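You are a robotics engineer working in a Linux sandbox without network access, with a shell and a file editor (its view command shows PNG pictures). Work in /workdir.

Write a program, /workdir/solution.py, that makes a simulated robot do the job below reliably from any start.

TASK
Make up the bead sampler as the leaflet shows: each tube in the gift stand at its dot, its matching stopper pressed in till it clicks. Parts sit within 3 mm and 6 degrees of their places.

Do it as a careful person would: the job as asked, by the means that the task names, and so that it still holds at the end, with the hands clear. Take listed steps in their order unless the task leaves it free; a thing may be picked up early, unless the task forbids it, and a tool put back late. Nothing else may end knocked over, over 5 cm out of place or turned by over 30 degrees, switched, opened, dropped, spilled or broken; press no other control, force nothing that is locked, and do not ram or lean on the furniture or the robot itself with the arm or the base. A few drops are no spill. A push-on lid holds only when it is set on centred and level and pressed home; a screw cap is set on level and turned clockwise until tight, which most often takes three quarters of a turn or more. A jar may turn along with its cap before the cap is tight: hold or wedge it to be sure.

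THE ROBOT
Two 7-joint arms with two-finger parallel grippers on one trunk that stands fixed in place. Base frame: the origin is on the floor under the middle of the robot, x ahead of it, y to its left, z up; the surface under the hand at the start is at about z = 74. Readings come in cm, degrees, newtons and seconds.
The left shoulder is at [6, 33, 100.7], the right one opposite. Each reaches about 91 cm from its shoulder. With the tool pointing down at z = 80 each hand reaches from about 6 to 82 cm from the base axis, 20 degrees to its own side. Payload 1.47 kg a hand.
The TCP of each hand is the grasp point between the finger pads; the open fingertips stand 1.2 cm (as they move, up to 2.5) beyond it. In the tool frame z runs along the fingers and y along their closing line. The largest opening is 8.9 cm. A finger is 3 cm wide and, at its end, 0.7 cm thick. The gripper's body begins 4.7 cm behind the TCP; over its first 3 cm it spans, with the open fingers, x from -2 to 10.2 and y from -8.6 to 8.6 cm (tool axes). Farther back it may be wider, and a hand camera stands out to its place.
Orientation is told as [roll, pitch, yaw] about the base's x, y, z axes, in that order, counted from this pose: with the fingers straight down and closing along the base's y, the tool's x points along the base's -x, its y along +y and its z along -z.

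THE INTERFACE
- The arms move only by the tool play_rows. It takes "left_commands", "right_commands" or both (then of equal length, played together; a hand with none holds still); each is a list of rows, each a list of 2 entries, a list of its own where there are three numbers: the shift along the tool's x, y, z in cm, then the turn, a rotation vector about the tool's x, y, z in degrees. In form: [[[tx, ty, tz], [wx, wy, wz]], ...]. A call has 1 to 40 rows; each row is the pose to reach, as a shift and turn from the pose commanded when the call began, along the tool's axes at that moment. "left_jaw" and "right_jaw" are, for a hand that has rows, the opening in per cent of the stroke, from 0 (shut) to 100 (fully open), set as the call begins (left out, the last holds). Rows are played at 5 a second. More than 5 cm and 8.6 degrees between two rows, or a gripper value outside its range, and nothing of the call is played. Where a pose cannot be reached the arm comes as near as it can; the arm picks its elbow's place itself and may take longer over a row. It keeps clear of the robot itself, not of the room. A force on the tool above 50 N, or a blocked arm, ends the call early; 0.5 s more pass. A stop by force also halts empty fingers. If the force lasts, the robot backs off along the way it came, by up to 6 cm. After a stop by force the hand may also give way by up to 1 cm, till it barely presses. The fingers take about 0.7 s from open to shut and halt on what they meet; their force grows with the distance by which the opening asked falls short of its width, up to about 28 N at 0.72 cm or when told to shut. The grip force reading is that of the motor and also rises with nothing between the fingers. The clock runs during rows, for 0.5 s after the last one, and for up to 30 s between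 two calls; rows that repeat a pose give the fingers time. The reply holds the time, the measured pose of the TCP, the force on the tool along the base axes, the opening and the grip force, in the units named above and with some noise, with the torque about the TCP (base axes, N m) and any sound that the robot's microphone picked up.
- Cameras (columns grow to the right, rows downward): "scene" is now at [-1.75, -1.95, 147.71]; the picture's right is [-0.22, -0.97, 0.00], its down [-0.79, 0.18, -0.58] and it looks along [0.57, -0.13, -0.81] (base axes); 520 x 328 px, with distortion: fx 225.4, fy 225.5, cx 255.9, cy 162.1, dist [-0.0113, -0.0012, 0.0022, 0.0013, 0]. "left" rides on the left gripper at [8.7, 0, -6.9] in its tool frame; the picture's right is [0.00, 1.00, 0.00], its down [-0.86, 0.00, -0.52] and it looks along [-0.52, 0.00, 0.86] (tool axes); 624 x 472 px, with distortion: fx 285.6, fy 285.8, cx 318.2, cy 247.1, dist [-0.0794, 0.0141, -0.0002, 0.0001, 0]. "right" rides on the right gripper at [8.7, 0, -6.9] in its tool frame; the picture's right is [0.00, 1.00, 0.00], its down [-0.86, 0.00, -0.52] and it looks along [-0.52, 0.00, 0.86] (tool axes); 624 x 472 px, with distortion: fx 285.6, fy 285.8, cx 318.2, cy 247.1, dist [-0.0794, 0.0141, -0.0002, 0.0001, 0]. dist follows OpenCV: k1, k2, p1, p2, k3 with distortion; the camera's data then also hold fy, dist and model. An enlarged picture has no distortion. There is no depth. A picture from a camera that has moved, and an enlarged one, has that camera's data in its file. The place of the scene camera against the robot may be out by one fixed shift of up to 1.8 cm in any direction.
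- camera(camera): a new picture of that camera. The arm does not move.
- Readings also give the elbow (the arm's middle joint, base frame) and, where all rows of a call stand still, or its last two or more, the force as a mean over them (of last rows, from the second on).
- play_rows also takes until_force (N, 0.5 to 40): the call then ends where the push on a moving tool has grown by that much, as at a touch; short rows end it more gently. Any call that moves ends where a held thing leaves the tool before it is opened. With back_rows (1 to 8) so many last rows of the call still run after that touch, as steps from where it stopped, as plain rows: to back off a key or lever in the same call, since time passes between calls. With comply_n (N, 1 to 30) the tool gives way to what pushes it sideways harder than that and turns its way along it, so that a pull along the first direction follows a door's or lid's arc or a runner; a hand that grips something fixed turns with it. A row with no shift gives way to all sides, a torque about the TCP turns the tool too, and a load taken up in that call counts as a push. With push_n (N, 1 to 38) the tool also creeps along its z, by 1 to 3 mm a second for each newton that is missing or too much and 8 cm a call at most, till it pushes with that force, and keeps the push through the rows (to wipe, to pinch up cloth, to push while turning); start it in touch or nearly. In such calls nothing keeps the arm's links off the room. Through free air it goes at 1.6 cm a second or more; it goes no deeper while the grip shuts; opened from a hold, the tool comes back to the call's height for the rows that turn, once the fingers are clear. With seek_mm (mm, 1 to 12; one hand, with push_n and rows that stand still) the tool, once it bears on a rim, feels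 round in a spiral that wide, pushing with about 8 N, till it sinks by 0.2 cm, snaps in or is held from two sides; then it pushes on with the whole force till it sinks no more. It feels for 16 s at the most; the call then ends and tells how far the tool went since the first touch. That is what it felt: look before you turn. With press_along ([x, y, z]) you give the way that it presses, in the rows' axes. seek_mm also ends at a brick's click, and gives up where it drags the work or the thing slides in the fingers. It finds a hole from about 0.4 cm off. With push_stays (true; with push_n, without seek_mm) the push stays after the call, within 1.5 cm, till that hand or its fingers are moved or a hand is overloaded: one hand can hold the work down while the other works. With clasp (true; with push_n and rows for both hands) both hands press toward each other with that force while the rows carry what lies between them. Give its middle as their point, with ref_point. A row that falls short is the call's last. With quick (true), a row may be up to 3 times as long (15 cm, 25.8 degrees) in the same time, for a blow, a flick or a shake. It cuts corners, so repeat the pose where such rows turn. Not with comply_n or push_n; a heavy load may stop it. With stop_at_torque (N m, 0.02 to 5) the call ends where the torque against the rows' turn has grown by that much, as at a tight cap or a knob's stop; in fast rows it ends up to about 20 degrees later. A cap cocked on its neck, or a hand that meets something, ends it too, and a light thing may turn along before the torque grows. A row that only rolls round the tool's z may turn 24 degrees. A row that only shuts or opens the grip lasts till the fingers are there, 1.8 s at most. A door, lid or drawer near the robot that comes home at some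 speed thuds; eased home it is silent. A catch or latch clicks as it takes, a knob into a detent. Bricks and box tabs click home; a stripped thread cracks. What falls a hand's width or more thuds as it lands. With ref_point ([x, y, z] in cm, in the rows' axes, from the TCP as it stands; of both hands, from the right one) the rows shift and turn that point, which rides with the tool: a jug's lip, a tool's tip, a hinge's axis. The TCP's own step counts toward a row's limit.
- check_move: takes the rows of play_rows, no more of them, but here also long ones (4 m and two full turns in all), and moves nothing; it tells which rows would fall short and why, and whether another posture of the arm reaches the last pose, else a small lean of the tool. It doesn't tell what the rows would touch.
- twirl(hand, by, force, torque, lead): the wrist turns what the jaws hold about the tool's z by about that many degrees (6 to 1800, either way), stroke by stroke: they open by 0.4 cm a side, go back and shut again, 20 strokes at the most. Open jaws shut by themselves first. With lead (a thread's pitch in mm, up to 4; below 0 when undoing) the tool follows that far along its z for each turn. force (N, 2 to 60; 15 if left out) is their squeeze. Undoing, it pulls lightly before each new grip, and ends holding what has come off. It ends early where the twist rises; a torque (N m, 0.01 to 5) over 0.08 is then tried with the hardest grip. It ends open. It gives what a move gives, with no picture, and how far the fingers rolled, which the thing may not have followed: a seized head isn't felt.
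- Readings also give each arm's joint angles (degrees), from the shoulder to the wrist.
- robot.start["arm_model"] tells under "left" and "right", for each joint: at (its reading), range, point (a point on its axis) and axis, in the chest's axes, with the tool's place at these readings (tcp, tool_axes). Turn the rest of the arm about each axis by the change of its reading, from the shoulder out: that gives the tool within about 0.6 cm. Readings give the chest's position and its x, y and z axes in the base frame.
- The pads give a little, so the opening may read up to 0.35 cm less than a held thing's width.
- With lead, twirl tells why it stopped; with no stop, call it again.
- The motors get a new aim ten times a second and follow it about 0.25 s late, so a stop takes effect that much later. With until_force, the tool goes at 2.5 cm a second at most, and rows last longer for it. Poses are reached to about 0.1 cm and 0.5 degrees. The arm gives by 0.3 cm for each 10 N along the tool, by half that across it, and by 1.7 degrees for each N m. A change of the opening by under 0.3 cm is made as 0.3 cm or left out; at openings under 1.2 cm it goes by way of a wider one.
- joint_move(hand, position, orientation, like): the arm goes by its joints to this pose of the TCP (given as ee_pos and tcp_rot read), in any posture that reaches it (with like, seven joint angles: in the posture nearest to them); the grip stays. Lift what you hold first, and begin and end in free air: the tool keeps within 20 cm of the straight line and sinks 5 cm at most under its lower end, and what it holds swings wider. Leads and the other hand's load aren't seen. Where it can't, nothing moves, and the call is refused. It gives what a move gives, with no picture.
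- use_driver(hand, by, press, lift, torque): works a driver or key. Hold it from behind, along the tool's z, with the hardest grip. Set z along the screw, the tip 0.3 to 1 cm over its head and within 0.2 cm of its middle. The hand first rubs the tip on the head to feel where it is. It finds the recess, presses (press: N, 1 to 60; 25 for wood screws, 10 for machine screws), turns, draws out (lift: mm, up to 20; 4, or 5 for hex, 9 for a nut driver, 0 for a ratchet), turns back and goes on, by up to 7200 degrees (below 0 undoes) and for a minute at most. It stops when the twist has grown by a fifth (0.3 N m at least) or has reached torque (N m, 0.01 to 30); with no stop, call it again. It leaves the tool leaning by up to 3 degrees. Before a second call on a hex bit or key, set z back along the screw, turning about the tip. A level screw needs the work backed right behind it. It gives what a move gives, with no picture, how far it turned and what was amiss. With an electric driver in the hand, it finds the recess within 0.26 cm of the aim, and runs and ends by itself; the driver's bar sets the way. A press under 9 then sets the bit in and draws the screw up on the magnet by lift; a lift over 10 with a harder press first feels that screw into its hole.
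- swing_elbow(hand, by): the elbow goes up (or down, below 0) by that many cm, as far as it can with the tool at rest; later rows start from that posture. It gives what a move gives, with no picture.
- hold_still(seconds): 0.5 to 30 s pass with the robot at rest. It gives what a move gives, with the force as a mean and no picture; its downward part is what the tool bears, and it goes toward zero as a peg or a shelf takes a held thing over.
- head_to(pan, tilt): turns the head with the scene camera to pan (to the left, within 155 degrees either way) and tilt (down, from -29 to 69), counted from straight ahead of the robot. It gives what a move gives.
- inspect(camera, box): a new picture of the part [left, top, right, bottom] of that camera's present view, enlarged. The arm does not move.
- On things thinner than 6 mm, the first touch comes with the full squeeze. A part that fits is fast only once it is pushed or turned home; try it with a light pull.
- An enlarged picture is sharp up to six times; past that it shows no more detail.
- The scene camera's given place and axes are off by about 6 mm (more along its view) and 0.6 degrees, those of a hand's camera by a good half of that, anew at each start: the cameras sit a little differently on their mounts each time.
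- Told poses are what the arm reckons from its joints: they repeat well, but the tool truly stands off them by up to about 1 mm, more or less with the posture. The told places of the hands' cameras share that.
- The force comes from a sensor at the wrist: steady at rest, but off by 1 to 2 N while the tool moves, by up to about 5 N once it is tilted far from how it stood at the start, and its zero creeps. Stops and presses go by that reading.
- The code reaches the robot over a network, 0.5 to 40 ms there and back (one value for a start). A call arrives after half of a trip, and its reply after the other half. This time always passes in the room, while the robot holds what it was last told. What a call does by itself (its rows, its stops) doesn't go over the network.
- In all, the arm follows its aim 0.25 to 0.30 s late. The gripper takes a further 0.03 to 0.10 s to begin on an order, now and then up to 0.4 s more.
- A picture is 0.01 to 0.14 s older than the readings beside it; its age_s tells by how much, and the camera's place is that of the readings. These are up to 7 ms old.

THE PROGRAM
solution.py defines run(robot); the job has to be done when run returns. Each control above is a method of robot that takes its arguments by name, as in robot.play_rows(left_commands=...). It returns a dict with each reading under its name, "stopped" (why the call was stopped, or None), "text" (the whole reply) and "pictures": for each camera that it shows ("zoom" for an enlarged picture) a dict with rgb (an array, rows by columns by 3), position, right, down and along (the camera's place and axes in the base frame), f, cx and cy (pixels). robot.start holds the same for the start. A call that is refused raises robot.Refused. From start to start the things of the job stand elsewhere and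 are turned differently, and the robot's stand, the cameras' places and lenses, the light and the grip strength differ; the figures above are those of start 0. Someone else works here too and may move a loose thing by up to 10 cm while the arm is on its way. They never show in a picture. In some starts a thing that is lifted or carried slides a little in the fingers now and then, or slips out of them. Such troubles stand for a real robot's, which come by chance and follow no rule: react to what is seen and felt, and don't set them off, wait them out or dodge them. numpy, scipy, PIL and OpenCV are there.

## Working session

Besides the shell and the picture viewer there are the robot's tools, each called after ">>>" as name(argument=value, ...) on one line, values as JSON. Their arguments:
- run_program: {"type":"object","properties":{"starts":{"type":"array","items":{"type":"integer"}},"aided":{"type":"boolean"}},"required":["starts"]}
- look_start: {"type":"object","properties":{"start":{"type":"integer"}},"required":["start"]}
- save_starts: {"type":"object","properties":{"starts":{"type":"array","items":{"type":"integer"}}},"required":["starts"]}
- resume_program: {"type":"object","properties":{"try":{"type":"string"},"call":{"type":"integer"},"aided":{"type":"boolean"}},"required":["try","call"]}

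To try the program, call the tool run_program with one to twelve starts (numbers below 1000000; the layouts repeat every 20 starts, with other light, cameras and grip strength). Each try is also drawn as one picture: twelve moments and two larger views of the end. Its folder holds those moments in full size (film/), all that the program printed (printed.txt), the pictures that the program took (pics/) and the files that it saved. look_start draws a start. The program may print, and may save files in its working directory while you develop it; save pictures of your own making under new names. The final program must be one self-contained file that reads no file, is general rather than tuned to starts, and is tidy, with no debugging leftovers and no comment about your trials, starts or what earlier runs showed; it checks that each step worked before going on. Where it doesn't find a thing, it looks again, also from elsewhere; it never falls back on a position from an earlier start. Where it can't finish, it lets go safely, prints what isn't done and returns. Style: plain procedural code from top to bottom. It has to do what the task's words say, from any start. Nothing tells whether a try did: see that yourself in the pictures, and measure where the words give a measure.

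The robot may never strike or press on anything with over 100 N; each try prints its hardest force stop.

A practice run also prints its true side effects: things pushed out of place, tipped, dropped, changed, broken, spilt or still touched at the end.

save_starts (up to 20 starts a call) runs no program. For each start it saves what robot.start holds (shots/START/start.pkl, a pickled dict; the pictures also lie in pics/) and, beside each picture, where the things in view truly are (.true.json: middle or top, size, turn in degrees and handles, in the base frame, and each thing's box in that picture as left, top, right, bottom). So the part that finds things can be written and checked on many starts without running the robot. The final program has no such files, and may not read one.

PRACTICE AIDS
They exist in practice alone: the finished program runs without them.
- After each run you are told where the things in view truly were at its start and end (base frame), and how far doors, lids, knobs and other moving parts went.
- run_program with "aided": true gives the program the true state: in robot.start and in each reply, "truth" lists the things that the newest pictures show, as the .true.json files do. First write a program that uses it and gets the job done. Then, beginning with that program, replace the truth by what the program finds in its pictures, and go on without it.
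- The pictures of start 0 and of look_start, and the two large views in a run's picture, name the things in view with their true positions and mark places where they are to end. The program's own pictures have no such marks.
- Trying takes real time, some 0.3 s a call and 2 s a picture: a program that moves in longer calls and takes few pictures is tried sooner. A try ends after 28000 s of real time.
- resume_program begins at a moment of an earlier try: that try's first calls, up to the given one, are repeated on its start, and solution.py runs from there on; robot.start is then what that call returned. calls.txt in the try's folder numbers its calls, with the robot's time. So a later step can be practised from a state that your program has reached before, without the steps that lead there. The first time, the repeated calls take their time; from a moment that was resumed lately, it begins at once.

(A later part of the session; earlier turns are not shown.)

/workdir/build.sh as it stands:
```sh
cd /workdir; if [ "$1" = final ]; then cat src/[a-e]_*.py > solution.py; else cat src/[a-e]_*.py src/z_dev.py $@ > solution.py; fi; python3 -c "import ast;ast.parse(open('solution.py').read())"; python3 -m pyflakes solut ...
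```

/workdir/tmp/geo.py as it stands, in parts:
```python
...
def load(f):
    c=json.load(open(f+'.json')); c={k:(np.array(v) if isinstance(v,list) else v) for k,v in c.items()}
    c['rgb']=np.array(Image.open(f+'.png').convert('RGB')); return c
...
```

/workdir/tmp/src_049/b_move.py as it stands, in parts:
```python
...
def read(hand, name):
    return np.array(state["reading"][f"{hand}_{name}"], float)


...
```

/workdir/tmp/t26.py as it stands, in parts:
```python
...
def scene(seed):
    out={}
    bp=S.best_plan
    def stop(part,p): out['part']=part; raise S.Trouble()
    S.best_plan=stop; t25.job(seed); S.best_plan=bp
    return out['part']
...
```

```bash
cd /workdir && ls shots | head -30; python3 - <<'EOF'
import pickle,glob
s=pickle.load(open(glob.glob('/workdir/shots/0/start.pkl')[0],'rb'))
import pprint
pprint.pprint(s['arm_model']['right'],width=200)
print([k for k in s])
EOF
head -40 runs/051_start2019/joints.txt | cut -c1-200
```

```text
0
1
10
11
12
13
14
15
16
17
18
19
2
3
4
5
6
7
8
9
{'at': [81.06, -29.01, -50.08, 126.4, -22.75, 74.43, -138.83],
 'axis': [[0.0, 0.0, 1.0], [-0.9879, 0.1553, 0.0], [-0.0753, -0.4791, 0.8745], [-0.5298, 0.7622, 0.3719], [0.7247, 0.6347, -0.2684], [-0.6589, 0.7522, -0.0006], [0.0004, -0.0004, -1.0]],
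 'point': [[6.0, -33.0, 0.0], [6.0, -33.0, 0.0], [3.79, -47.04, 25.62], [8.23, -44.75, 27.26], [36.46, -24.0, 24.95], [36.46, -24.0, 24.95], [42.18, -19.0, 15.25]],
 'range': [[-175.0, 175.0], [-116.0, 118.0], [-175.0, 175.0], [-3.0, 181.0], [-175.0, 175.0], [-95.0, 178.0], [-175.0, 175.0]],
 'slides': [False, False, False, False, False, False, False],
 'tcp': [42.19, -19.0, 0.27],
 'tool_axes': [[-1.0, -0.0009, -0.0004], [-0.0009, 1.0, -0.0004], [0.0004, -0.0004, -1.0]]}
['stopped', 'text', 'time', 'left_ee_pos', 'left_tcp_rot', 'left_wrist_force', 'left_ft_torque', 'left_finger_gap', 'left_finger_force', 'left_joint angles', 'left_elbow', 'right_ee_pos', 'right_tcp_rot', 'right_wrist_force', 'right_ft_torque', 'right_finger_gap', 'right_finger_force', 'right_joint angles', 'right_elbow', 'chest position', 'chest axes', 'head pan, tilt', 'pictures', 'arm_model']
#1 joint left n0 ([ 29.96  42.06 103.98], 90.10, 0.10) j[ -18.  -45.   -2.  142.   -1.   83. -109.] e[-10.  28. 125.] F[ 0.1 -0.1 -0.3] g8.88
#2 swing right n0 ([ 43.93 -14.53 101.05], 0.00, 0.00) j[  71.  -14.  -41.  121.  -10.   70. -146.] e[  8. -37. 130.] F[ 0.1 -0.2 -0.1] g8.88
#3 joint right n0 ([ 39.99 -41.96 110.01], -89.90, 0.00) j[  -7.  -24.   -6.  118.   -2.   86. -102.] e[ -1. -33. 130.] F[0.2 0.3 0. ] g8.88
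#5 play_ left n15 ([ 47.72   1.91 100.91], 15.10, 0.10) j[  12.    9.   27.  100.   -4.   72. -125.] e[ 15.  29. 129.] F[-0.6  0.4 -0.3] g8.88
#7 play_ left n8 ([ 45.88  19.52 101.1 ], 30.10, 0.00) j[   2.  -11.   16.  121.    3.   70. -134.] e[  5.  32. 130.] F[-0.4  0.2  0.1] g8.88
#9 play_ left n8 ([ 53.21  14.57 101.  ], 74.70, -0.10) j[  3.   6.  19. 102.  -2.  72. -82.] e[ 14.  31. 129.] F[-0.2  0.  -0.4] g8.88
#11 play_ left n11 ([ 52.95  27.   100.94], 135.10, 0.30) j[ -4.  -1.  11. 111.   0.  70. -38.] e[ 11.  32. 130.] F[ 0.  -0.1  0.2] g8.88
#13 play_ left n11 ([58.   -1.48 93.95], 170.10, 0.00) j[ 20.  33.  19.  77. -11.  71.  30.] e[ 24.  25. 122.] F[-0.3  0.7  0.1] g8.88
#15 play_ left n13 ([57.96 -1.52 94.07], 89.90, 0.20) j[ 11.  36.  32.  77. -19.  73. -46.] e[ 26.  26. 122.] F[-0.2  0.   0. ] g8.88
#17 play_ left n13 ([57.92 -1.45 94.01], 9.90, 0.00) j[   2.   40.   47.   77.  -29.   75. -121.] e[ 27.  28. 121.] F[-0.2 -0.2  0.3] g8.88
#19 swing left n0 ([57.96 -1.49 93.99], 10.00, -0.00) j[  15.   34.   26.   78.  -15.   72. -128.] e[ 25.  25. 122.] F[-0.3 -0.2  0.1] g8.88
#20 play_ left n18 ([ 29.82  41.93 103.97], 90.10, 0.10) j[ -18.  -45.   -1.  142.   -1.   83. -109.] e[-10.  28. 125.] F[ 0.2 -0.2  0. ] g8.88
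#21 joint left n0 ([ 30.06  42.02 104.05], 90.00, 0.00) j[ -18.  -45.   -2.  142.   -1.   83. -109.] e[-10.  28. 125.] F[-0.1  0.  -0.3] g8.88
#22 play_ right n13 ([ 47.76  -8.97 100.9 ], -14.80, -0.20) j[  18.    1.   12.  109.   -0.   70. -135.] e[ 11. -30. 130.] F[ 0.1  0.1 -0.1] g8.88
#24 play_ right n8 ([ 45.88 -26.62 101.09], -30.20, 0.00) j[   8.  -14.    1.  124.    0.   70. -141.] e[  4. -33. 130.] F[0.2 0.1 0. ] g8.88
#26 play_ right n8 ([ 53.18 -21.54 100.97], -75.10, -0.10) j[  8.   2.   6. 108.  -0.  71. -91.] e[ 12. -32. 130.] F[ 0.  -0.1  0.1] g8.88
#28 play_ right n10 ([ 53.04 -34.13 100.98], -135.10, 0.00) j[  0.  -1.  -2. 111.  -0.  70. -46.] e[ 11. -33. 130.] F[0.  0.2 0.2] g8.88
#30 play_ right n12 ([57.87 -2.07 94.04], -169.70, -0.20) j[24. 28.  9. 84. -5. 69. 23.] e[ 22. -25. 124.] F[ 0.3 -0.2  0.2] g8.88
#32 play_ right n13 ([57.89 -2.1  93.99], -90.10, 0.10) j[ 14.  29.  22.  85. -11.  68. -52.] e[ 23. -27. 124.] F[-0.1 -0.1  0.2] g8.88
#34 play_ right n13 ([57.83 -2.09 94.03], -10.00, 0.10) j[   4.   32.   35.   84.  -19.   70. -128.] e[ 25. -28. 123.] F[-0.1 -0.1  0.1] g8.88
#36 swing right n0 ([57.83 -2.09 94.04], -10.10, 0.10) j[  10.   30.   27.   84.  -14.   69. -131.] e[ 24. -27. 124.] F[-0.2  0.   0.3] g8.88
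#37 play_ right n16 ([ 39.99 -41.97 109.93], -89.80, 0.30) j[ -18.  -24.    2.  119.    1.   86. -106.] e[ -1. -30. 130.] F[0.  0.2 0.1] g8.88
#38 joint right n0 ([ 40.03 -41.98 110.01], -89.70, 0.20) j[  -9.  -24.   -5.  118.   -2.   86. -103.] e[ -1. -32. 130.] F[-0.1  0.   0.2] g8.88
#39 play_ left n11 ([54.39 32.38 91.  ], 60.00, -0.10) j[  -5.    6.    6.  120.   -1.   54. -119.] e[ 14.  33. 129.] F[-0.1 -0.6  0.4] g8.88
#41 play_ left n6 ([64.79 26.34 91.01], 60.00, 0.10) j[  -0.   27.    8.   91.   -4.   63. -111.] e[ 24.  32. 125.] F[-0.2  0.1 -0.2] g8.88
#43 check every row is in reach
#44 play_ left n5 ([60.38 31.26 89.96], 74.90, -0.10) j[  -3.   18.    5.  106.   -2.   56. -102.] e[ 20.  33. 127.] F[-0.1 -0.2  0.1] g4.53
#45 play_ left n4 ([60.53 31.12 88.63], 74.80, -0.10) j[  -3.   19.    5.  106.   -2.   55. -102.] e[ 20.  33. 127.] F[-0.2  0.1  0.1] g4.53
#47 play_ left n2 ([60.45 31.21 87.52], 75.30, 0.00) j[  -3.   20.    5.  107.   -2.   54. -101.] e[ 21.  33. 126.] F[-0.5  0.1  0. ] g3.52
#48 play_ left n11 ([60.48 31.15 82.62], 74.80, 0.40) j[  -3.   24.    5.  110.   -2.   46. -102.] e[ 23.  33. 125.] F[-0.3 -0.1  0.1] g3.52
#50 play_ left n4 ([60.49 31.15 82.65], 74.80, 0.40) j[  -3.   24.    5.  110.   -2.   46. -102.] e[ 23.  33. 125.] F[-0.1 -0.5  0.3] g2.16
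#51 play_ left n17 ([ 58.15 -10.62  94.28], 90.30, 0.00) j[ 34.  49.  13.  50. -10.  82. -46.] e[ 26.  18. 116.] F[-0.5 -0.2  0.1] g2.16
#52 play_ left n5 ([ 58.   -10.39  92.51], 89.70, 0.50) j[ 33.  47.  13.  56. -10.  77. -46.] e[ 26.  18. 117.] F[ 0.  -0.4  0. ] g2.16
#54 play_ left n4 ([ 57.99 -10.24  87.1 ], 90.30, 0.50) j[ 32.  48.  13.  63. -10.  70. -46.] e[ 27.  19. 116.] F[ 0.3 -0.5 -0.6] g2.16
#55 play_ left n2 ([ 57.98 -10.26  86.52], 89.80, 0.50) j[ 32.  49.  13.  63. -10.  69. -46.] e[ 27.  19. 116.] F[-0.1 -0.5 -0.2] g2.16
#56 play_ left n16 ([ 57.98 -10.26  83.45], 90.30, 0.50) j[ 32.  50.  13.  66. -11.  64. -45.] e[ 27.  19. 116.] F[ 0.1 -0.2  0.1] g2.16
#57 play_ left n4 ([ 57.98 -10.25  83.46], 90.30, 0.50) j[ 32.  50.  13.  66. -11.  64. -45.] e[ 27.  19. 116.] F[ 0.1 -0.1 -0.1] g3.08
#58 play_ left n3 ([ 57.95 -10.26  89.5 ], 90.30, 0.50) j[ 32.  47.  14.  60. -10.  73. -46.] e[ 27.  19. 117.] F[-0.1  0.   0.3] g3.08
#60 play_ left n10 ([55.55 17.5  90.89], 59.80, 0.00) j[   2.   13.   16.  111.   -4.   56. -100.] e[ 17.  31. 128.] F[ 0.1 -0.6  0.2] g8.88
#62 play_ left n6 ([65.77 11.28 90.96], 59.80, -0.10) j[  9.  36.  15.  76. -10.  68. -95.] e[ 27.  28. 121.] F[ 0.   0.1 -0.1] g8.88
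```

```bash
cd /workdir && cat > tmp/ikm.py <<'EOF'
import pickle,glob,re,sys,numpy as np
from scipy.spatial.transform import Rotation as R
from scipy.optimize import least_squares
S=pickle.load(open('/workdir/shots/0/start.pkl','rb')); AM=S['arm_model']; CH=np.array(S['chest position'])
def turn(a,d): return R.from_euler(a,d,degrees=True).as_matrix()
def tool_axes(h,l): return turn('z',h)@np.diag([-1.,1,-1])@turn('y',l)
def fk(hand,q):
    m=AM[hand]; Rm=np.eye(3); t=CH.copy(); ax=[];pt=[]
    for a,p,q0,qq in zip(np.array(m['axis']),np.array(m['point']),m['at'],q):
        ax.append(Rm@a); pt.append(Rm@p+t)
        r=R.from_rotvec(a/np.linalg.norm(a)*(qq-q0),degrees=True).as_matrix()
        t=t+Rm@(p-r@p); Rm=Rm@r
    return Rm@m['tcp']+t, Rm@np.array(m['tool_axes']).T, np.array(ax), np.array(pt)
def jac(hand,q):
    p,A,ax,pt=fk(hand,q)
    return np.vstack([np.cross(ax,p-pt).T/100,ax.T]),p,A,pt
def follow(hand,q,poses,w=np.ones(7),pull=0,rest=np.zeros(7),sub=2):
    out=[]
    for P in poses:
        T=tool_axes(*P[1:])
        for k in range(sub):
            J,p,A,pt=jac(hand,q)
            e=np.r_[(P[0]-p)/100,R.from_matrix(T@A.T).as_rotvec()]
            Ji=w[:,None]*np.linalg.pinv(J*w,1e-3)
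            q=q+np.degrees(Ji@e)+(np.eye(7)-Ji@J)@(pull*(rest-q))/sub
        out.append((q,fk(hand,q)[3][3]))
    return out
def between(a,b,n): return [tuple(x+(y-x)*k/n for x,y in zip(a,b)) for k in range(1,n+1)]
num=lambda s:np.array([float(x) for x in re.findall(r'-?[\d.]+',s)])
def load(f):
    L=[]
    for j in open(f).read().split('\n'):
        m=re.match(r'#(\d+) (\w+) (\w+) n(\d+) \((.*?)\) j\[(.*?)\] e\[(.*?)\]',j)
        if m:
            p=num(m[5]); L.append(dict(n=int(m[1]),k=m[2],hand=m[3],rows=int(m[4]),pose=(p[:3],p[3],p[4]),q=num(m[6]),e=num(m[7])))
    return L
if __name__=='__main__':
    L=[x for x in load(sys.argv[1]) if x['hand']=='right']
    for a,b in zip(L,L[1:]):
        if b['k']=='play_' and b['rows']>7 and np.linalg.norm(a['pose'][0]-b['pose'][0])+abs(a['pose'][1]-b['pose'][1])/2>15:
            o=follow('right',a['q'],between(a['pose'],b['pose'],b['rows']))
            print(b['n'],b['rows'],a['q'][:3],'->',b['q'][:3],'model',np.round(o[-1][0][:3]),'elbow',a['e'],b['e'],np.round(o[-1][1]),'min y %.0f'%min(x[1][1] for x in o))
EOF
python3 tmp/ikm.py runs/051_start2019/joints.txt
```

```text
22 13 [ -7. -24.  -6.] -> [18.  1. 12.] model [17.  1. 13.] elbow [ -1. -33. 130.] [ 11. -30. 130.] [ 11. -30. 130.] min y -33
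24 8 [18.  1. 12.] -> [  8. -14.   1.] model [  8. -14.   1.] elbow [ 11. -30. 130.] [  4. -33. 130.] [  4. -33. 130.] min y -33
26 8 [  8. -14.   1.] -> [8. 2. 6.] model [8. 2. 6.] elbow [  4. -33. 130.] [ 12. -32. 130.] [ 12. -32. 130.] min y -33
28 10 [8. 2. 6.] -> [ 0. -1. -2.] model [ 0. -1. -2.] elbow [ 12. -32. 130.] [ 11. -33. 130.] [ 11. -33. 130.] min y -33
30 12 [ 0. -1. -2.] -> [24. 28.  9.] model [23. 28. 10.] elbow [ 11. -33. 130.] [ 22. -25. 124.] [ 22. -25. 124.] min y -33
32 13 [24. 28.  9.] -> [14. 29. 22.] model [14. 29. 22.] elbow [ 22. -25. 124.] [ 23. -27. 124.] [ 23. -27. 124.] min y -27
34 13 [14. 29. 22.] -> [ 4. 32. 35.] model [ 4. 32. 35.] elbow [ 23. -27. 124.] [ 25. -28. 123.] [ 25. -29. 123.] min y -29
37 16 [10. 30. 27.] -> [-18. -24.   2.] model [-21. -24.   4.] elbow [ 24. -27. 124.] [ -1. -30. 130.] [ -1. -30. 130.] min y -31
150 10 [ -9. -24.  -5.] -> [-2. 12. -2.] model [-2. 12. -2.] elbow [ -1. -32. 130.] [ 17. -34. 128.] [ 17. -34. 128.] min y -34
162 23 [-4. 20. -4.] -> [13.  1. 20.] model [24.  1. 10.] elbow [ 21. -35. 126.] [ 11. -30. 130.] [ 11. -30. 130.] min y -34
163 12 [13.  1. 20.] -> [53. 41. 14.] model [48. 42. 21.] elbow [ 11. -30. 130.] [ 19. -14. 119.] [ 20. -14. 119.] min y -30
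170 23 [52. 47. 14.] -> [  4. -18.  11.] model [ 35. -19. -16.] elbow [ 20. -13. 117.] [  2. -32. 130.] [  3. -37. 130.] min y -37
171 10 [  4. -18.  11.] -> [  5. -26. -16.] model [  7. -25. -16.] elbow [  2. -32. 130.] [ -2. -35. 129.] [ -2. -35. 129.] min y -35
229 16 [ -8. -24.  -6.] -> [15. 46. 10.] model [14. 46. 11.] elbow [ -1. -32. 130.] [ 30. -26. 117.] [ 30. -26. 117.] min y -33
241 11 [ 9. 41. 10.] -> [26. 33. 11.] model [28. 34.  8.] elbow [ 29. -28. 119.] [ 24. -23. 122.] [ 24. -23. 122.] min y -28
257 9 [28. 34.  9.] -> [ 4. 22. 10.] model [ 5. 21.  9.] elbow [ 24. -23. 122.] [ 21. -31. 126.] [ 21. -31. 126.] min y -31
269 11 [ 1. 13.  8.] -> [ -9. -25.  -5.] model [ -9. -24.  -4.] elbow [ 18. -32. 128.] [ -1. -32. 130.] [ -1. -32. 130.] min y -33
271 13 [ -9. -24.  -5.] -> [ 6. 21.  8.] model [ 5. 21.  9.] elbow [ -1. -32. 130.] [ 21. -31. 126.] [ 21. -31. 126.] min y -33
280 21 [-3. -1.  4.] -> [ 3. 11. -0.] model [ 3. 11. -0.] elbow [ 11. -33. 130.] [ 17. -33. 129.] [ 17. -33. 128.] min y -33
287 20 [ 2. 22. -0.] -> [15. 30. 20.] model [12. 30. 23.] elbow [ 22. -32. 126.] [ 24. -26. 124.] [ 24. -27. 124.] min y -32
302 10 [15. 30. 20.] -> [-10.  26.  20.] model [-10.  26.  20.] elbow [ 24. -26. 124.] [ 23. -34. 125.] [ 23. -34. 125.] min y -34
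314 13 [-12.  28.  14.] -> [ 8. 26. 23.] model [ 9. 25. 22.] elbow [ 24. -35. 124.] [ 23. -29. 125.] [ 23. -29. 125.] min y -35
342 9 [-9. 18. 21.] -> [ 0. 23. 26.] model [ 1. 23. 25.] elbow [ 20. -33. 127.] [ 22. -31. 126.] [ 22. -30. 126.] min y -33
357 13 [ 2. 23. 26.] -> [ 0. 20. 41.] model [-0. 20. 41.] elbow [ 22. -30. 126.] [ 20. -30. 127.] [ 20. -30. 127.] min y -30
362 13 [17. 10. 13.] -> [ -3. -25.  -9.] model [ -4. -25.  -8.] elbow [ 16. -29. 129.] [ -2. -33. 129.] [ -2. -33. 130.] min y -33
```

```bash
cd /workdir && cat > solution.py <<'EOF'
def run(robot):
    for pan,tilt in ((-45,15),(-90,20),(-130,25),(90,20)):
        robot.head_to(pan=pan,tilt=tilt)
        robot.camera(camera="scene")
EOF
python3 - <<'EOF'
import json,glob
for i in range(20):
    f=glob.glob(f'/workdir/shots/{i}/pics/*scene*.true.json')[0]
    t=json.load(open(f)); t=t['things'] if isinstance(t,dict) else t
    import pickle
    s=pickle.load(open(f'/workdir/shots/{i}/start.pkl','rb'))
    for x in t:
        if 'board' in x.get('name',''): print(i,{k:x[k] for k in x if k in('middle','centre','turn','yaw')},s['right_elbow'],s['right_ee_pos'])
EOF
```

```text
0 {'centre': [50.0, -12.0, 75.8], 'yaw': -90.0} [8.2, -44.71, 127.99] [42.19, -19.0, 100.96]
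1 {'centre': [55.0, -2.0, 75.8], 'yaw': -90.0} [9.31, -41.79, 129.0] [43.4, -16.12, 106.52]
2 {'centre': [55.0, -2.0, 75.8], 'yaw': -90.0} [9.08, -41.29, 129.11] [43.4, -16.02, 102.76]
3 {'centre': [45.0, -2.0, 75.8], 'yaw': -90.0} [3.11, -41.7, 129.0] [36.21, -15.08, 108.21]
4 {'centre': [55.0, -7.0, 75.8], 'yaw': -90.0} [6.61, -47.49, 126.71] [40.23, -22.88, 110.37]
5 {'centre': [45.0, -7.0, 75.8], 'yaw': -90.0} [7.68, -46.2, 127.31] [41.56, -20.31, 104.65]
6 {'centre': [65.0, -7.0, 75.8], 'yaw': -90.0} [8.99, -43.29, 128.49] [42.91, -17.42, 105.22]
8 {'centre': [55.0, 3.0, 75.8], 'yaw': -90.0} [4.42, -35.59, 130.29] [38.03, -9.39, 107.25]
9 {'centre': [45.0, -2.0, 75.8], 'yaw': -90.0} [3.0, -41.6, 128.99] [36.17, -14.99, 108.74]
10 {'centre': [60.0, -7.0, 75.8], 'yaw': -90.0} [8.29, -44.39, 128.07] [42.37, -18.61, 102.56]
11 {'centre': [55.0, 3.0, 75.8], 'yaw': -90.0} [9.9, -30.9, 130.1] [47.71, -11.08, 103.18]
12 {'centre': [45.0, -7.0, 75.8], 'yaw': -90.0} [9.1, -40.8, 129.3] [43.6, -15.56, 104.12]
13 {'centre': [55.0, -12.0, 75.8], 'yaw': -90.0} [6.01, -43.28, 128.59] [45.89, -28.11, 102.93]
14 {'centre': [55.0, -2.0, 75.8], 'yaw': -90.0} [7.62, -33.7, 130.39] [44.46, -12.94, 100.21]
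15 {'centre': [55.0, -12.0, 75.8], 'yaw': -90.0} [6.4, -48.1, 126.4] [40.24, -22.74, 107.5]
16 {'centre': [50.0, -12.0, 75.8], 'yaw': -90.0} [8.8, -22.09, 128.29] [49.91, -33.68, 103.35]
17 {'centre': [65.0, -7.0, 75.8], 'yaw': -90.0} [-1.19, -22.1, 127.41] [26.81, -53.74, 108.26]
18 {'centre': [50.0, 3.0, 75.8], 'yaw': -90.0} [9.3, -40.31, 129.39] [43.61, -15.35, 100.94]
19 {'centre': [55.0, -2.0, 75.8], 'yaw': -90.0} [7.89, -45.51, 127.69] [41.84, -19.87, 106.68]
```

>>> run_program(starts=[2019])

```text
start 2019: the program ran to its end; ended at 8 s after 8 calls; force stops 0; side effects: none; picture: runs/053_start2019/film.png
truly, at the start (base frame, cm): red bead tube middle [61.5, 21.5, 79.2], turned -90.0 degrees; orange bead tube middle [52.5, 28.8, 78.9], turned -173.0 degrees; yellow bead tube middle [46.1, 14.0, 78.9], turned 126.0 degrees; green bead tube middle [61.5, 16.0, 79.2], turned -90.0 degrees; blue bead tube middle [60.5, 31.0, 78.9], turned -29.0 degrees; red stopper middle [53.5, -41.0, 75.0], turned 144.0 degrees; orange stopper middle [64.9, -14.4, 76.2], turned -53.0 degrees; yellow stopper middle [57.0, -25.0, 76.2], turned -90.0 degrees; green stopper middle [59.8, -31.4, 76.2], turned 52.0 degrees; blue stopper middle [51.7, -23.0, 76.2], turned 12.0 degrees; walnut gift stand middle [57.5, -2.0, 77.0], turned -90.0 degrees; cream project board middle [55.0, -2.0, 75.8], turned -90.0 degrees
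truly, at the end (base frame, cm): red bead tube middle [61.5, 21.5, 79.2], turned -90.0 degrees; orange bead tube middle [52.5, 28.8, 78.9], turned -173.0 degrees; yellow bead tube middle [46.1, 14.0, 78.9], turned 126.0 degrees; green bead tube middle [61.5, 16.0, 79.2], turned -90.0 degrees; blue bead tube middle [60.5, 31.0, 78.9], turned -29.0 degrees; red stopper middle [53.5, -41.0, 75.0], turned 144.0 degrees; orange stopper middle [64.9, -14.4, 76.2], turned -53.0 degrees; yellow stopper middle [57.0, -25.0, 76.2], turned -90.0 degrees; green stopper middle [59.8, -31.4, 76.2], turned 52.0 degrees; blue stopper middle [51.7, -23.0, 76.2], turned 12.0 degrees; walnut gift stand middle [57.5, -2.0, 77.0], turned -90.0 degrees; cream project board middle [55.0, -2.0, 75.8], turned -90.0 degrees
```

```bash
cd /workdir && sh build.sh final; ls runs/053_start2019/pics; python3 - <<'EOF'
from PIL import Image
import glob
fs=sorted(glob.glob('/workdir/runs/053_start2019/pics/*scene.png'))[-4:]
im=Image.new('RGB',(1560,984))
for i,f in enumerate(fs): im.paste(Image.open(f).resize((780,492)),((i%2)*780,(i//2)*492))
im.save('/workdir/tmp/room53.png')
EOF
```

```text
000_left.json
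000_left.png
000_right.json
000_right.png
000_scene.json
000_scene.png
002_scene.json
002_scene.png
004_scene.json
004_scene.png
006_scene.json
006_scene.png
008_scene.json
008_scene.png
```

View /workdir/tmp/room53.png

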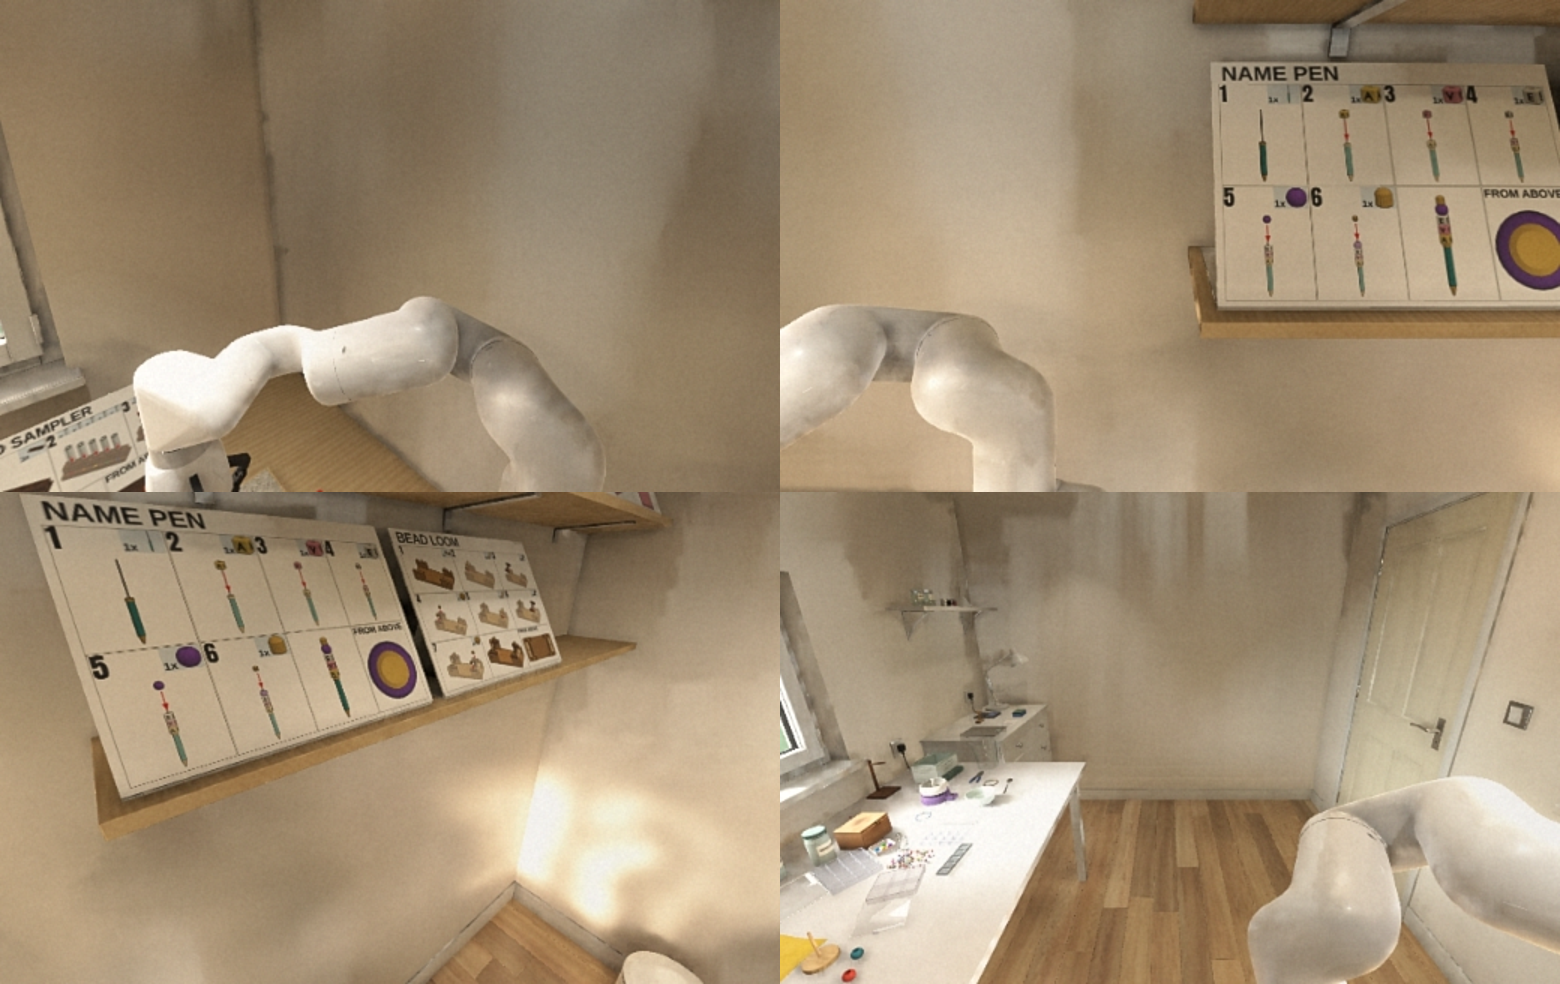

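```bash
cd /workdir && python3 - <<'EOF'
import json,numpy as np
c=json.load(open('runs/053_start2019/pics/004_scene.json')); print(c)
def ray(u,v): return np.array(c['along'])+(u-c['cx'])/c['f']*np.array(c['right'])+(v-c['cy'])/c['f']*np.array(c['down'])
P=np.array(c['position'])
for wall in (-58,):
    r=ray(272,165); a=P+r*(wall-P[1])/r[1]; print('shelf at wall',a)
    r=ray(280,215); print('front',P+r*(a[2]-P[2])/r[2])
    r=ray(277,8); print('upper shelf',P+r*(wall-P[1])/r[1])
EOF
grep -n "stop play_rows" -B3 -A3 runs/037_start223/printed.txt | cut -c1-420 | head -30; grep -n "^#1 \|^#2 \|^#3 " runs/032_start146/joints.txt | cut -c1-200; grep find_workplace runs/032_start146/printed.txt runs/037_start223/printed.txt | cut -c1-150
```

```text
{'position': [-10.2, -11.55, 153.94], 'right': [-1.0, 0.0004, 0.0], 'down': [0.0002, 0.3436, -0.9391], 'along': [-0.0004, -0.9391, -0.3436], 'f': 227.5, 'cx': 255.9, 'cy': 162.1, 'fy': 227.6, 'dist': [-0.0113, -0.0012, 0.0022, 0.0013, 0], 'model': 'radial', 'age_s': 0.102}
shelf at wall [-13.73666585 -58.         136.2697139 ]
front [-13.5420701  -38.56517376 136.2697139 ]
upper shelf [-13.89770029 -58.         165.53506158]
121-  #343 599s fit_hold [-0.48  2.35 64.01] -> [-0.45  2.28 64.59] y-0.07 o0.88 [0.3]
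122-  #347 609s fit_hold [-0.48  2.35 64.01] -> [-0.12  2.34 63.64] y-0.06 o0.90 [0.2]
123-  #349 612s lower True [ 0.02 -0.02  1.6 ] F[0.2 0.2 1.2] [0.0]
124:      #352 stop play_rows stopped in row 14 (right hand): the arm was blocked (forearm on something outside); the commanded pose is now the measured one
125-      #352 MOVE ([35.32  7.73 83.66], -210.06, 64.20) [ 65.4  34.6  14.6 108.1 -66.2  85.7 146.3] -> ['([35.32  7.73 90.  ], -210.06, 64.20)', '([ 40. -42. 110.], -90.00, 0.00)', '([ 40. -42. 110.], -90.00, 0.00)'] got ([ 37.72 -17.5  100.05], -148.85, 31.60) [  -0.1   31.6 -148.9] [ 59.5 -56.5 -33.2 160.1 -41.2  44.   24. ] [ -2.7 -53.4 120.5] 
126-Trouble: the right hand stopped: stopped in row 14 (right hand): the arm was blocked (forearm on something outside); the commanded pose is now the measured one.
127-  #358 628s look_into orange stopper [36.96  6.75 76.25] ax[-0.  0.  1.] o0.87 t0.94 m1.12 TRUE ([37.0, 6.8, 76.2], 0) [0.6]
--
162-  #438 772s fit_hold [-0.45  2.45 64.39] -> [-0.44  2.37 64.22] y-0.10 o0.89 [0.2]
163-  #442 782s fit_hold [-0.45  2.45 64.39] -> [-0.24  2.31 63.94] y-0.08 o0.92 [0.2]
164-  #444 785s lower True [ 0.02 -0.02  1.47] F[-0.2  0.5  0.9] [0.0]
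165:      #447 stop play_rows stopped in row 13 (right hand): the arm was blocked (forearm on something outside); the commanded pose is now the measured one
166-      #447 MOVE ([35.52  1.83 83.69], -209.80, 64.30) [ 55.5  27.5  21.9 121.2 -69.6  84.  150.5] -> ['([35.52  1.83 90.  ], -209.80, 64.30)', '([ 40. -42. 110.], -90.00, 0.00)', '([ 40. -42. 110.], -90.00, 0.00)'] got ([ 37.7  -19.11  99.61], -152.87, 33.50) [   0.3   33.5 -152.7] [ 56.6 -59.8 -33.4 162.9 -45.5  43.6  28.3] [ -4.31 -53.9  119.21] 
167-Trouble: the right hand stopped: stopped in row 13 (right hand): the arm was blocked (forearm on something outside); the commanded pose is now the measured one.
168-  #453 801s look_into yellow stopper [37.04  0.93 76.22] ax[-0.01  0.    1.  ] o0.89 t0.96 m1.16 TRUE ([37.0, 0.9, 76.2], 0) [0.5]
1:#1 joint left n0 ([ 30.    41.96 103.96], 90.10, 0.00) j[ -18.  -45.   -2.  142.   -1.   83. -109.] e[-10.  28. 125.] F[-0.1 -0.1  0.1] g8.88
2:#2 joint right n0 ([ 32.02 -31.71 105.99], -60.01, 3.10) j[  23.  -46.  -15.  138.   -7.   86. -108.] e[-10. -41. 125.] F[-0.5 -0.2 -0.3] g8.88
3:#3 joint left n0 ([ 30.02  42.07 103.96], 90.00, 0.00) j[ -18.  -45.   -2.  142.   -1.   83. -109.] e[-10.  28. 125.] F[-0.1  0.1  0.2] g8.88
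runs/037_start223/printed.txt:  #4 5s find_workplace (array([45.68, -1.48,  0.71]), array([ 63.19, -12.89,   0.72])) [0.1]
```

```bash
cd /workdir && cat > tmp/inc.py <<'EOF'
import sys; sys.path.insert(0,'/workdir/tmp')
from ikm import *
np.set_printoptions(precision=1,suppress=True,linewidth=200)
for name,q,b in (('146',[23,-46,-15,138,-7,86,-108],(65,-7)),('223a',[59.5,-56.5,-33.2,160.1,-41.2,44,24],(45,-2)),('223b',[56.6,-59.8,-33.4,162.9,-45.5,43.6,28.3],(45,-2)),('2019',[64.9,-48.9,-47.2,116.7,-35.1,99.8,-67.7],(55,-2)),('426 ok',[46,-37,-42,117,-24,92,-80],(65,-7)),('start19',pickle.load(open('/workdir/shots/19/start.pkl','rb'))['right_joint angles'],(55,-2))):
    p,A,ax,pt=fk('right',np.array(q,float)); o=np.r_[b,0]
    print(name,'elbow',pt[3]-o,'axis4',ax[3]*10,'J5 line',*[pt[4]-k*ax[4]-o for k in (34,27,20,0)])
EOF
python3 tmp/inc.py; grep -n "^#[45] " runs/032_start146/joints.txt | cut -c1-200; python3 - <<'EOF'
import json,numpy as np
# triangulate the shelf corner and wall from the two head poses
import cv2
def cam(n): return json.load(open(f'/workdir/runs/053_start2019/pics/00{n}_scene.json'))
def ray(c,u,v):
    x,y=cv2.undistortPoints(np.array([[[u,v]]],float),np.array([[c['f'],0,c['cx']],[0,c['fy'],c['cy']],[0,0,1]]),np.array(c['dist'],float))[0,0]
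    d=np.array(c['along'])+x*np.array(c['right'])+y*np.array(c['down']); return np.array(c['position']),d/np.linalg.norm(d)
def tri(*rs):
    A=sum(np.eye(3)-np.outer(d,d) for p,d in rs); b=sum((np.eye(3)-np.outer(d,d))@p for p,d in rs); return np.linalg.solve(A,b)
a,b=cam(4),cam(6); print(a['position'],b['position'])
print('front top corner',tri(ray(a,(1200-780)/1.5,322/1.5),ray(b,104/1.5,(826-492)/1.5)))
print('back corner',tri(ray(a,(1188-780)/1.5,248/1.5),ray(b,92/1.5,(738-492)/1.5)))
EOF
```

```text
146 elbow [-74.6 -34.1 124.7] axis4 [-2.1  9.6  1.9] J5 line [-73.7 -35.4 132.3] [-66.9 -33.8 131.9] [-60.1 -32.2 131.6] [-40.6 -27.7 130.6]
223a elbow [-47.7 -51.4 120.5] axis4 [-5.7  6.9  4.6] J5 line [-43.5 -52.3 127. ] [-39.  -47.3 125. ] [-34.6 -42.3 123.1] [-21.8 -27.9 117.4]
223b elbow [-49.3 -51.9 119.2] axis4 [-5.4  6.9  4.8] J5 line [-45.1 -53.  125.7] [-40.5 -48.1 123.8] [-35.9 -43.2 121.9] [-22.8 -29.1 116.5]
2019 elbow [-53.9 -50.5 122.7] axis4 [-4.1  7.2  5.5] J5 line [-52.9 -54.8 129. ] [-46.6 -52.1 130.2] [-40.2 -49.4 131.3] [-22.1 -41.6 134.5]
426 ok elbow [-66.6 -38.9 126.5] axis4 [-1.6  9.   4. ] J5 line [-66.1 -42.  133.6] [-59.2 -40.8 133.8] [-52.3 -39.7 134.1] [-32.5 -36.4 134.8]
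start19 elbow [-47.1 -43.5 127.7] axis4 [-5.8  7.3  3.7] J5 line [-44.5 -45.  134.8] [-39.2 -40.5 134.1] [-34.  -35.9 133.4] [-18.9 -22.9 131.3]
4:#4 joint right n0 ([ 31.56 -31.87 105.13], -61.48, 4.10) j[  22.  -46.  -15.  139.   -7.   86. -107.] e[-10. -41. 125.] F[-0.2  0.4  0.2] g8.88
5:#5 joint left n0 ([ 30.05  41.9  104.01], 90.00, 0.00) j[ -18.  -45.   -2.  142.   -1.   83. -109.] e[-10.  28. 125.] F[-0.1  0.1  0.4] g8.88
[-10.2, -11.55, 153.94] [-17.52, -8.71, 152.97]
front top corner [-13.95110503 -42.24204662 133.70802897]
back corner [-14.05435402 -62.0492346  134.68329473]
```

```bash
cd /workdir && grep -n "def ramp" -A4 src/*.py; grep -n "def placed" -A5 src/*.py; grep -n "def leaflet_distance" -A10 src/*.py; cat build.sh tmp/ed.py tmp/sum2.sh; grep -h find_workplace runs/*start7/printed.txt runs/*start[0-9]*7/printed.txt 2>/dev/null | head -3; python3 - <<'EOF'
import json,glob
for f in glob.glob('/workdir/shots/7/pics/*.true.json'):
    t=json.load(open(f)); t=t['things'] if isinstance(t,dict) else t
    print([ (x['name'],x['centre']) for x in t if 'board' in x['name'] or 'stand' in x['name']])
EOF
```

```text
src/c_see.py:82:def ramp(values, low, high):
src/c_see.py-83-    return ((values - low) / (high - low)).clip(0, 1)
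src/c_see.py-84-
src/c_see.py-85-
src/c_see.py-86-def softened(maps, sigma):
src/c_see.py:143:def placed(poses, points):
src/c_see.py-144-    """Points of a thing's own frame in the base frame, for one or many poses (x, y, yaw)."""
src/c_see.py-145-    poses, points = np.asarray(poses, float)[..., None, :], np.asarray(points, float)
src/c_see.py-146-    cos, sin = np.cos(np.radians(poses[..., 2])), np.sin(np.radians(poses[..., 2]))
src/c_see.py-147-    x, y, z = np.atleast_2d(points).T
src/c_see.py-148-    result = np.stack([poses[..., 0] + cos * x - sin * y, poses[..., 1] + sin * x + cos * y, z + 0 * cos], -1)
src/c_tparts.py:139:def leaflet_distance(points):
src/c_tparts.py-140-    own, height = own_place(state["leaflet"], points), points[:, 2] - TABLE_Z
src/c_tparts.py-141-    return np.max([LEAFLET_SLOPE * height - own[:, 0], abs(own[:, 1]) - LEAFLET_HALF, height - LEAFLET_HEIGHT], 0)
src/c_tparts.py-142-
src/c_tparts.py-143-
src/c_tparts.py-144-def plausibility(part):
src/c_tparts.py-145-    """1 for a pose at which the part can rest; less where it would be sunk into something, or afloat."""
src/c_tparts.py-146-    centre = part["centre"][None]
src/c_tparts.py-147-    sunk = floor_under(centre)[0] + lowest_point(part["kind"], part["axis"][2]) - centre[0, 2]
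src/c_tparts.py-148-    beside = min(prism_distance(centre, np.array(fixtures())), leaflet_distance(centre)[0])
src/c_tparts.py-149-    support = prism_distance(np.array(ends_of(part)), prisms((part["kind"], part["colour"])))
cd /workdir; if [ "$1" = final ]; then cat src/[a-e]_*.py > solution.py; else cat src/[a-e]_*.py src/z_dev.py $@ > solution.py; fi; python3 -c "import ast;ast.parse(open('solution.py').read())"; python3 -m pyflakes solution.py 2>/dev/null
def sub(f,a,b):
    s=open(f).read(); assert a in s,(f,a); open(f,'w').write(s.replace(a,b))
def cut(f,a,b,new):
    s=open(f).read(); i=s.index(a); j=s.index(b,i) if b else len(s); open(f,'w').write(s[:i]+new+s[j:])
cd /workdir; for d in runs/$1_*; do echo "== $d"; grep -v '^ *$' $d/printed.txt | grep -v '^ ' | sed 's/; the commanded.*//; s/the \(left\|right\) hand stopped: stopped in //' | cut -c1-150 | grep -v 'test drop' | sed 's/^DROP (.\([a-z]*\).,..\([a-z]*\).*/d:\2 \1/' | sed "s,The ,,; s, (the readings.*,,; s,FAKE stand shift.*,FAKE,; s,FORCED shift span,FS," | uniq -c | awk '{printf "%s;", $0}' | tr -s ' '; echo; done
  #3 7s find_workplace (array([64.7 ,  3.6 ,  0.26]), array([84.33, -4.11,  0.44])) [0.1]
  #3 8s find_workplace (array([64.26, -4.15,  0.07]), array([ 87.12,  -1.56, -12.62])) [0.1]
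  #3 8s find_workplace (array([64.26, -4.13,  0.07]), array([ 87.14,  -1.58, -12.63])) [0.1]
[]
[]
[]
```

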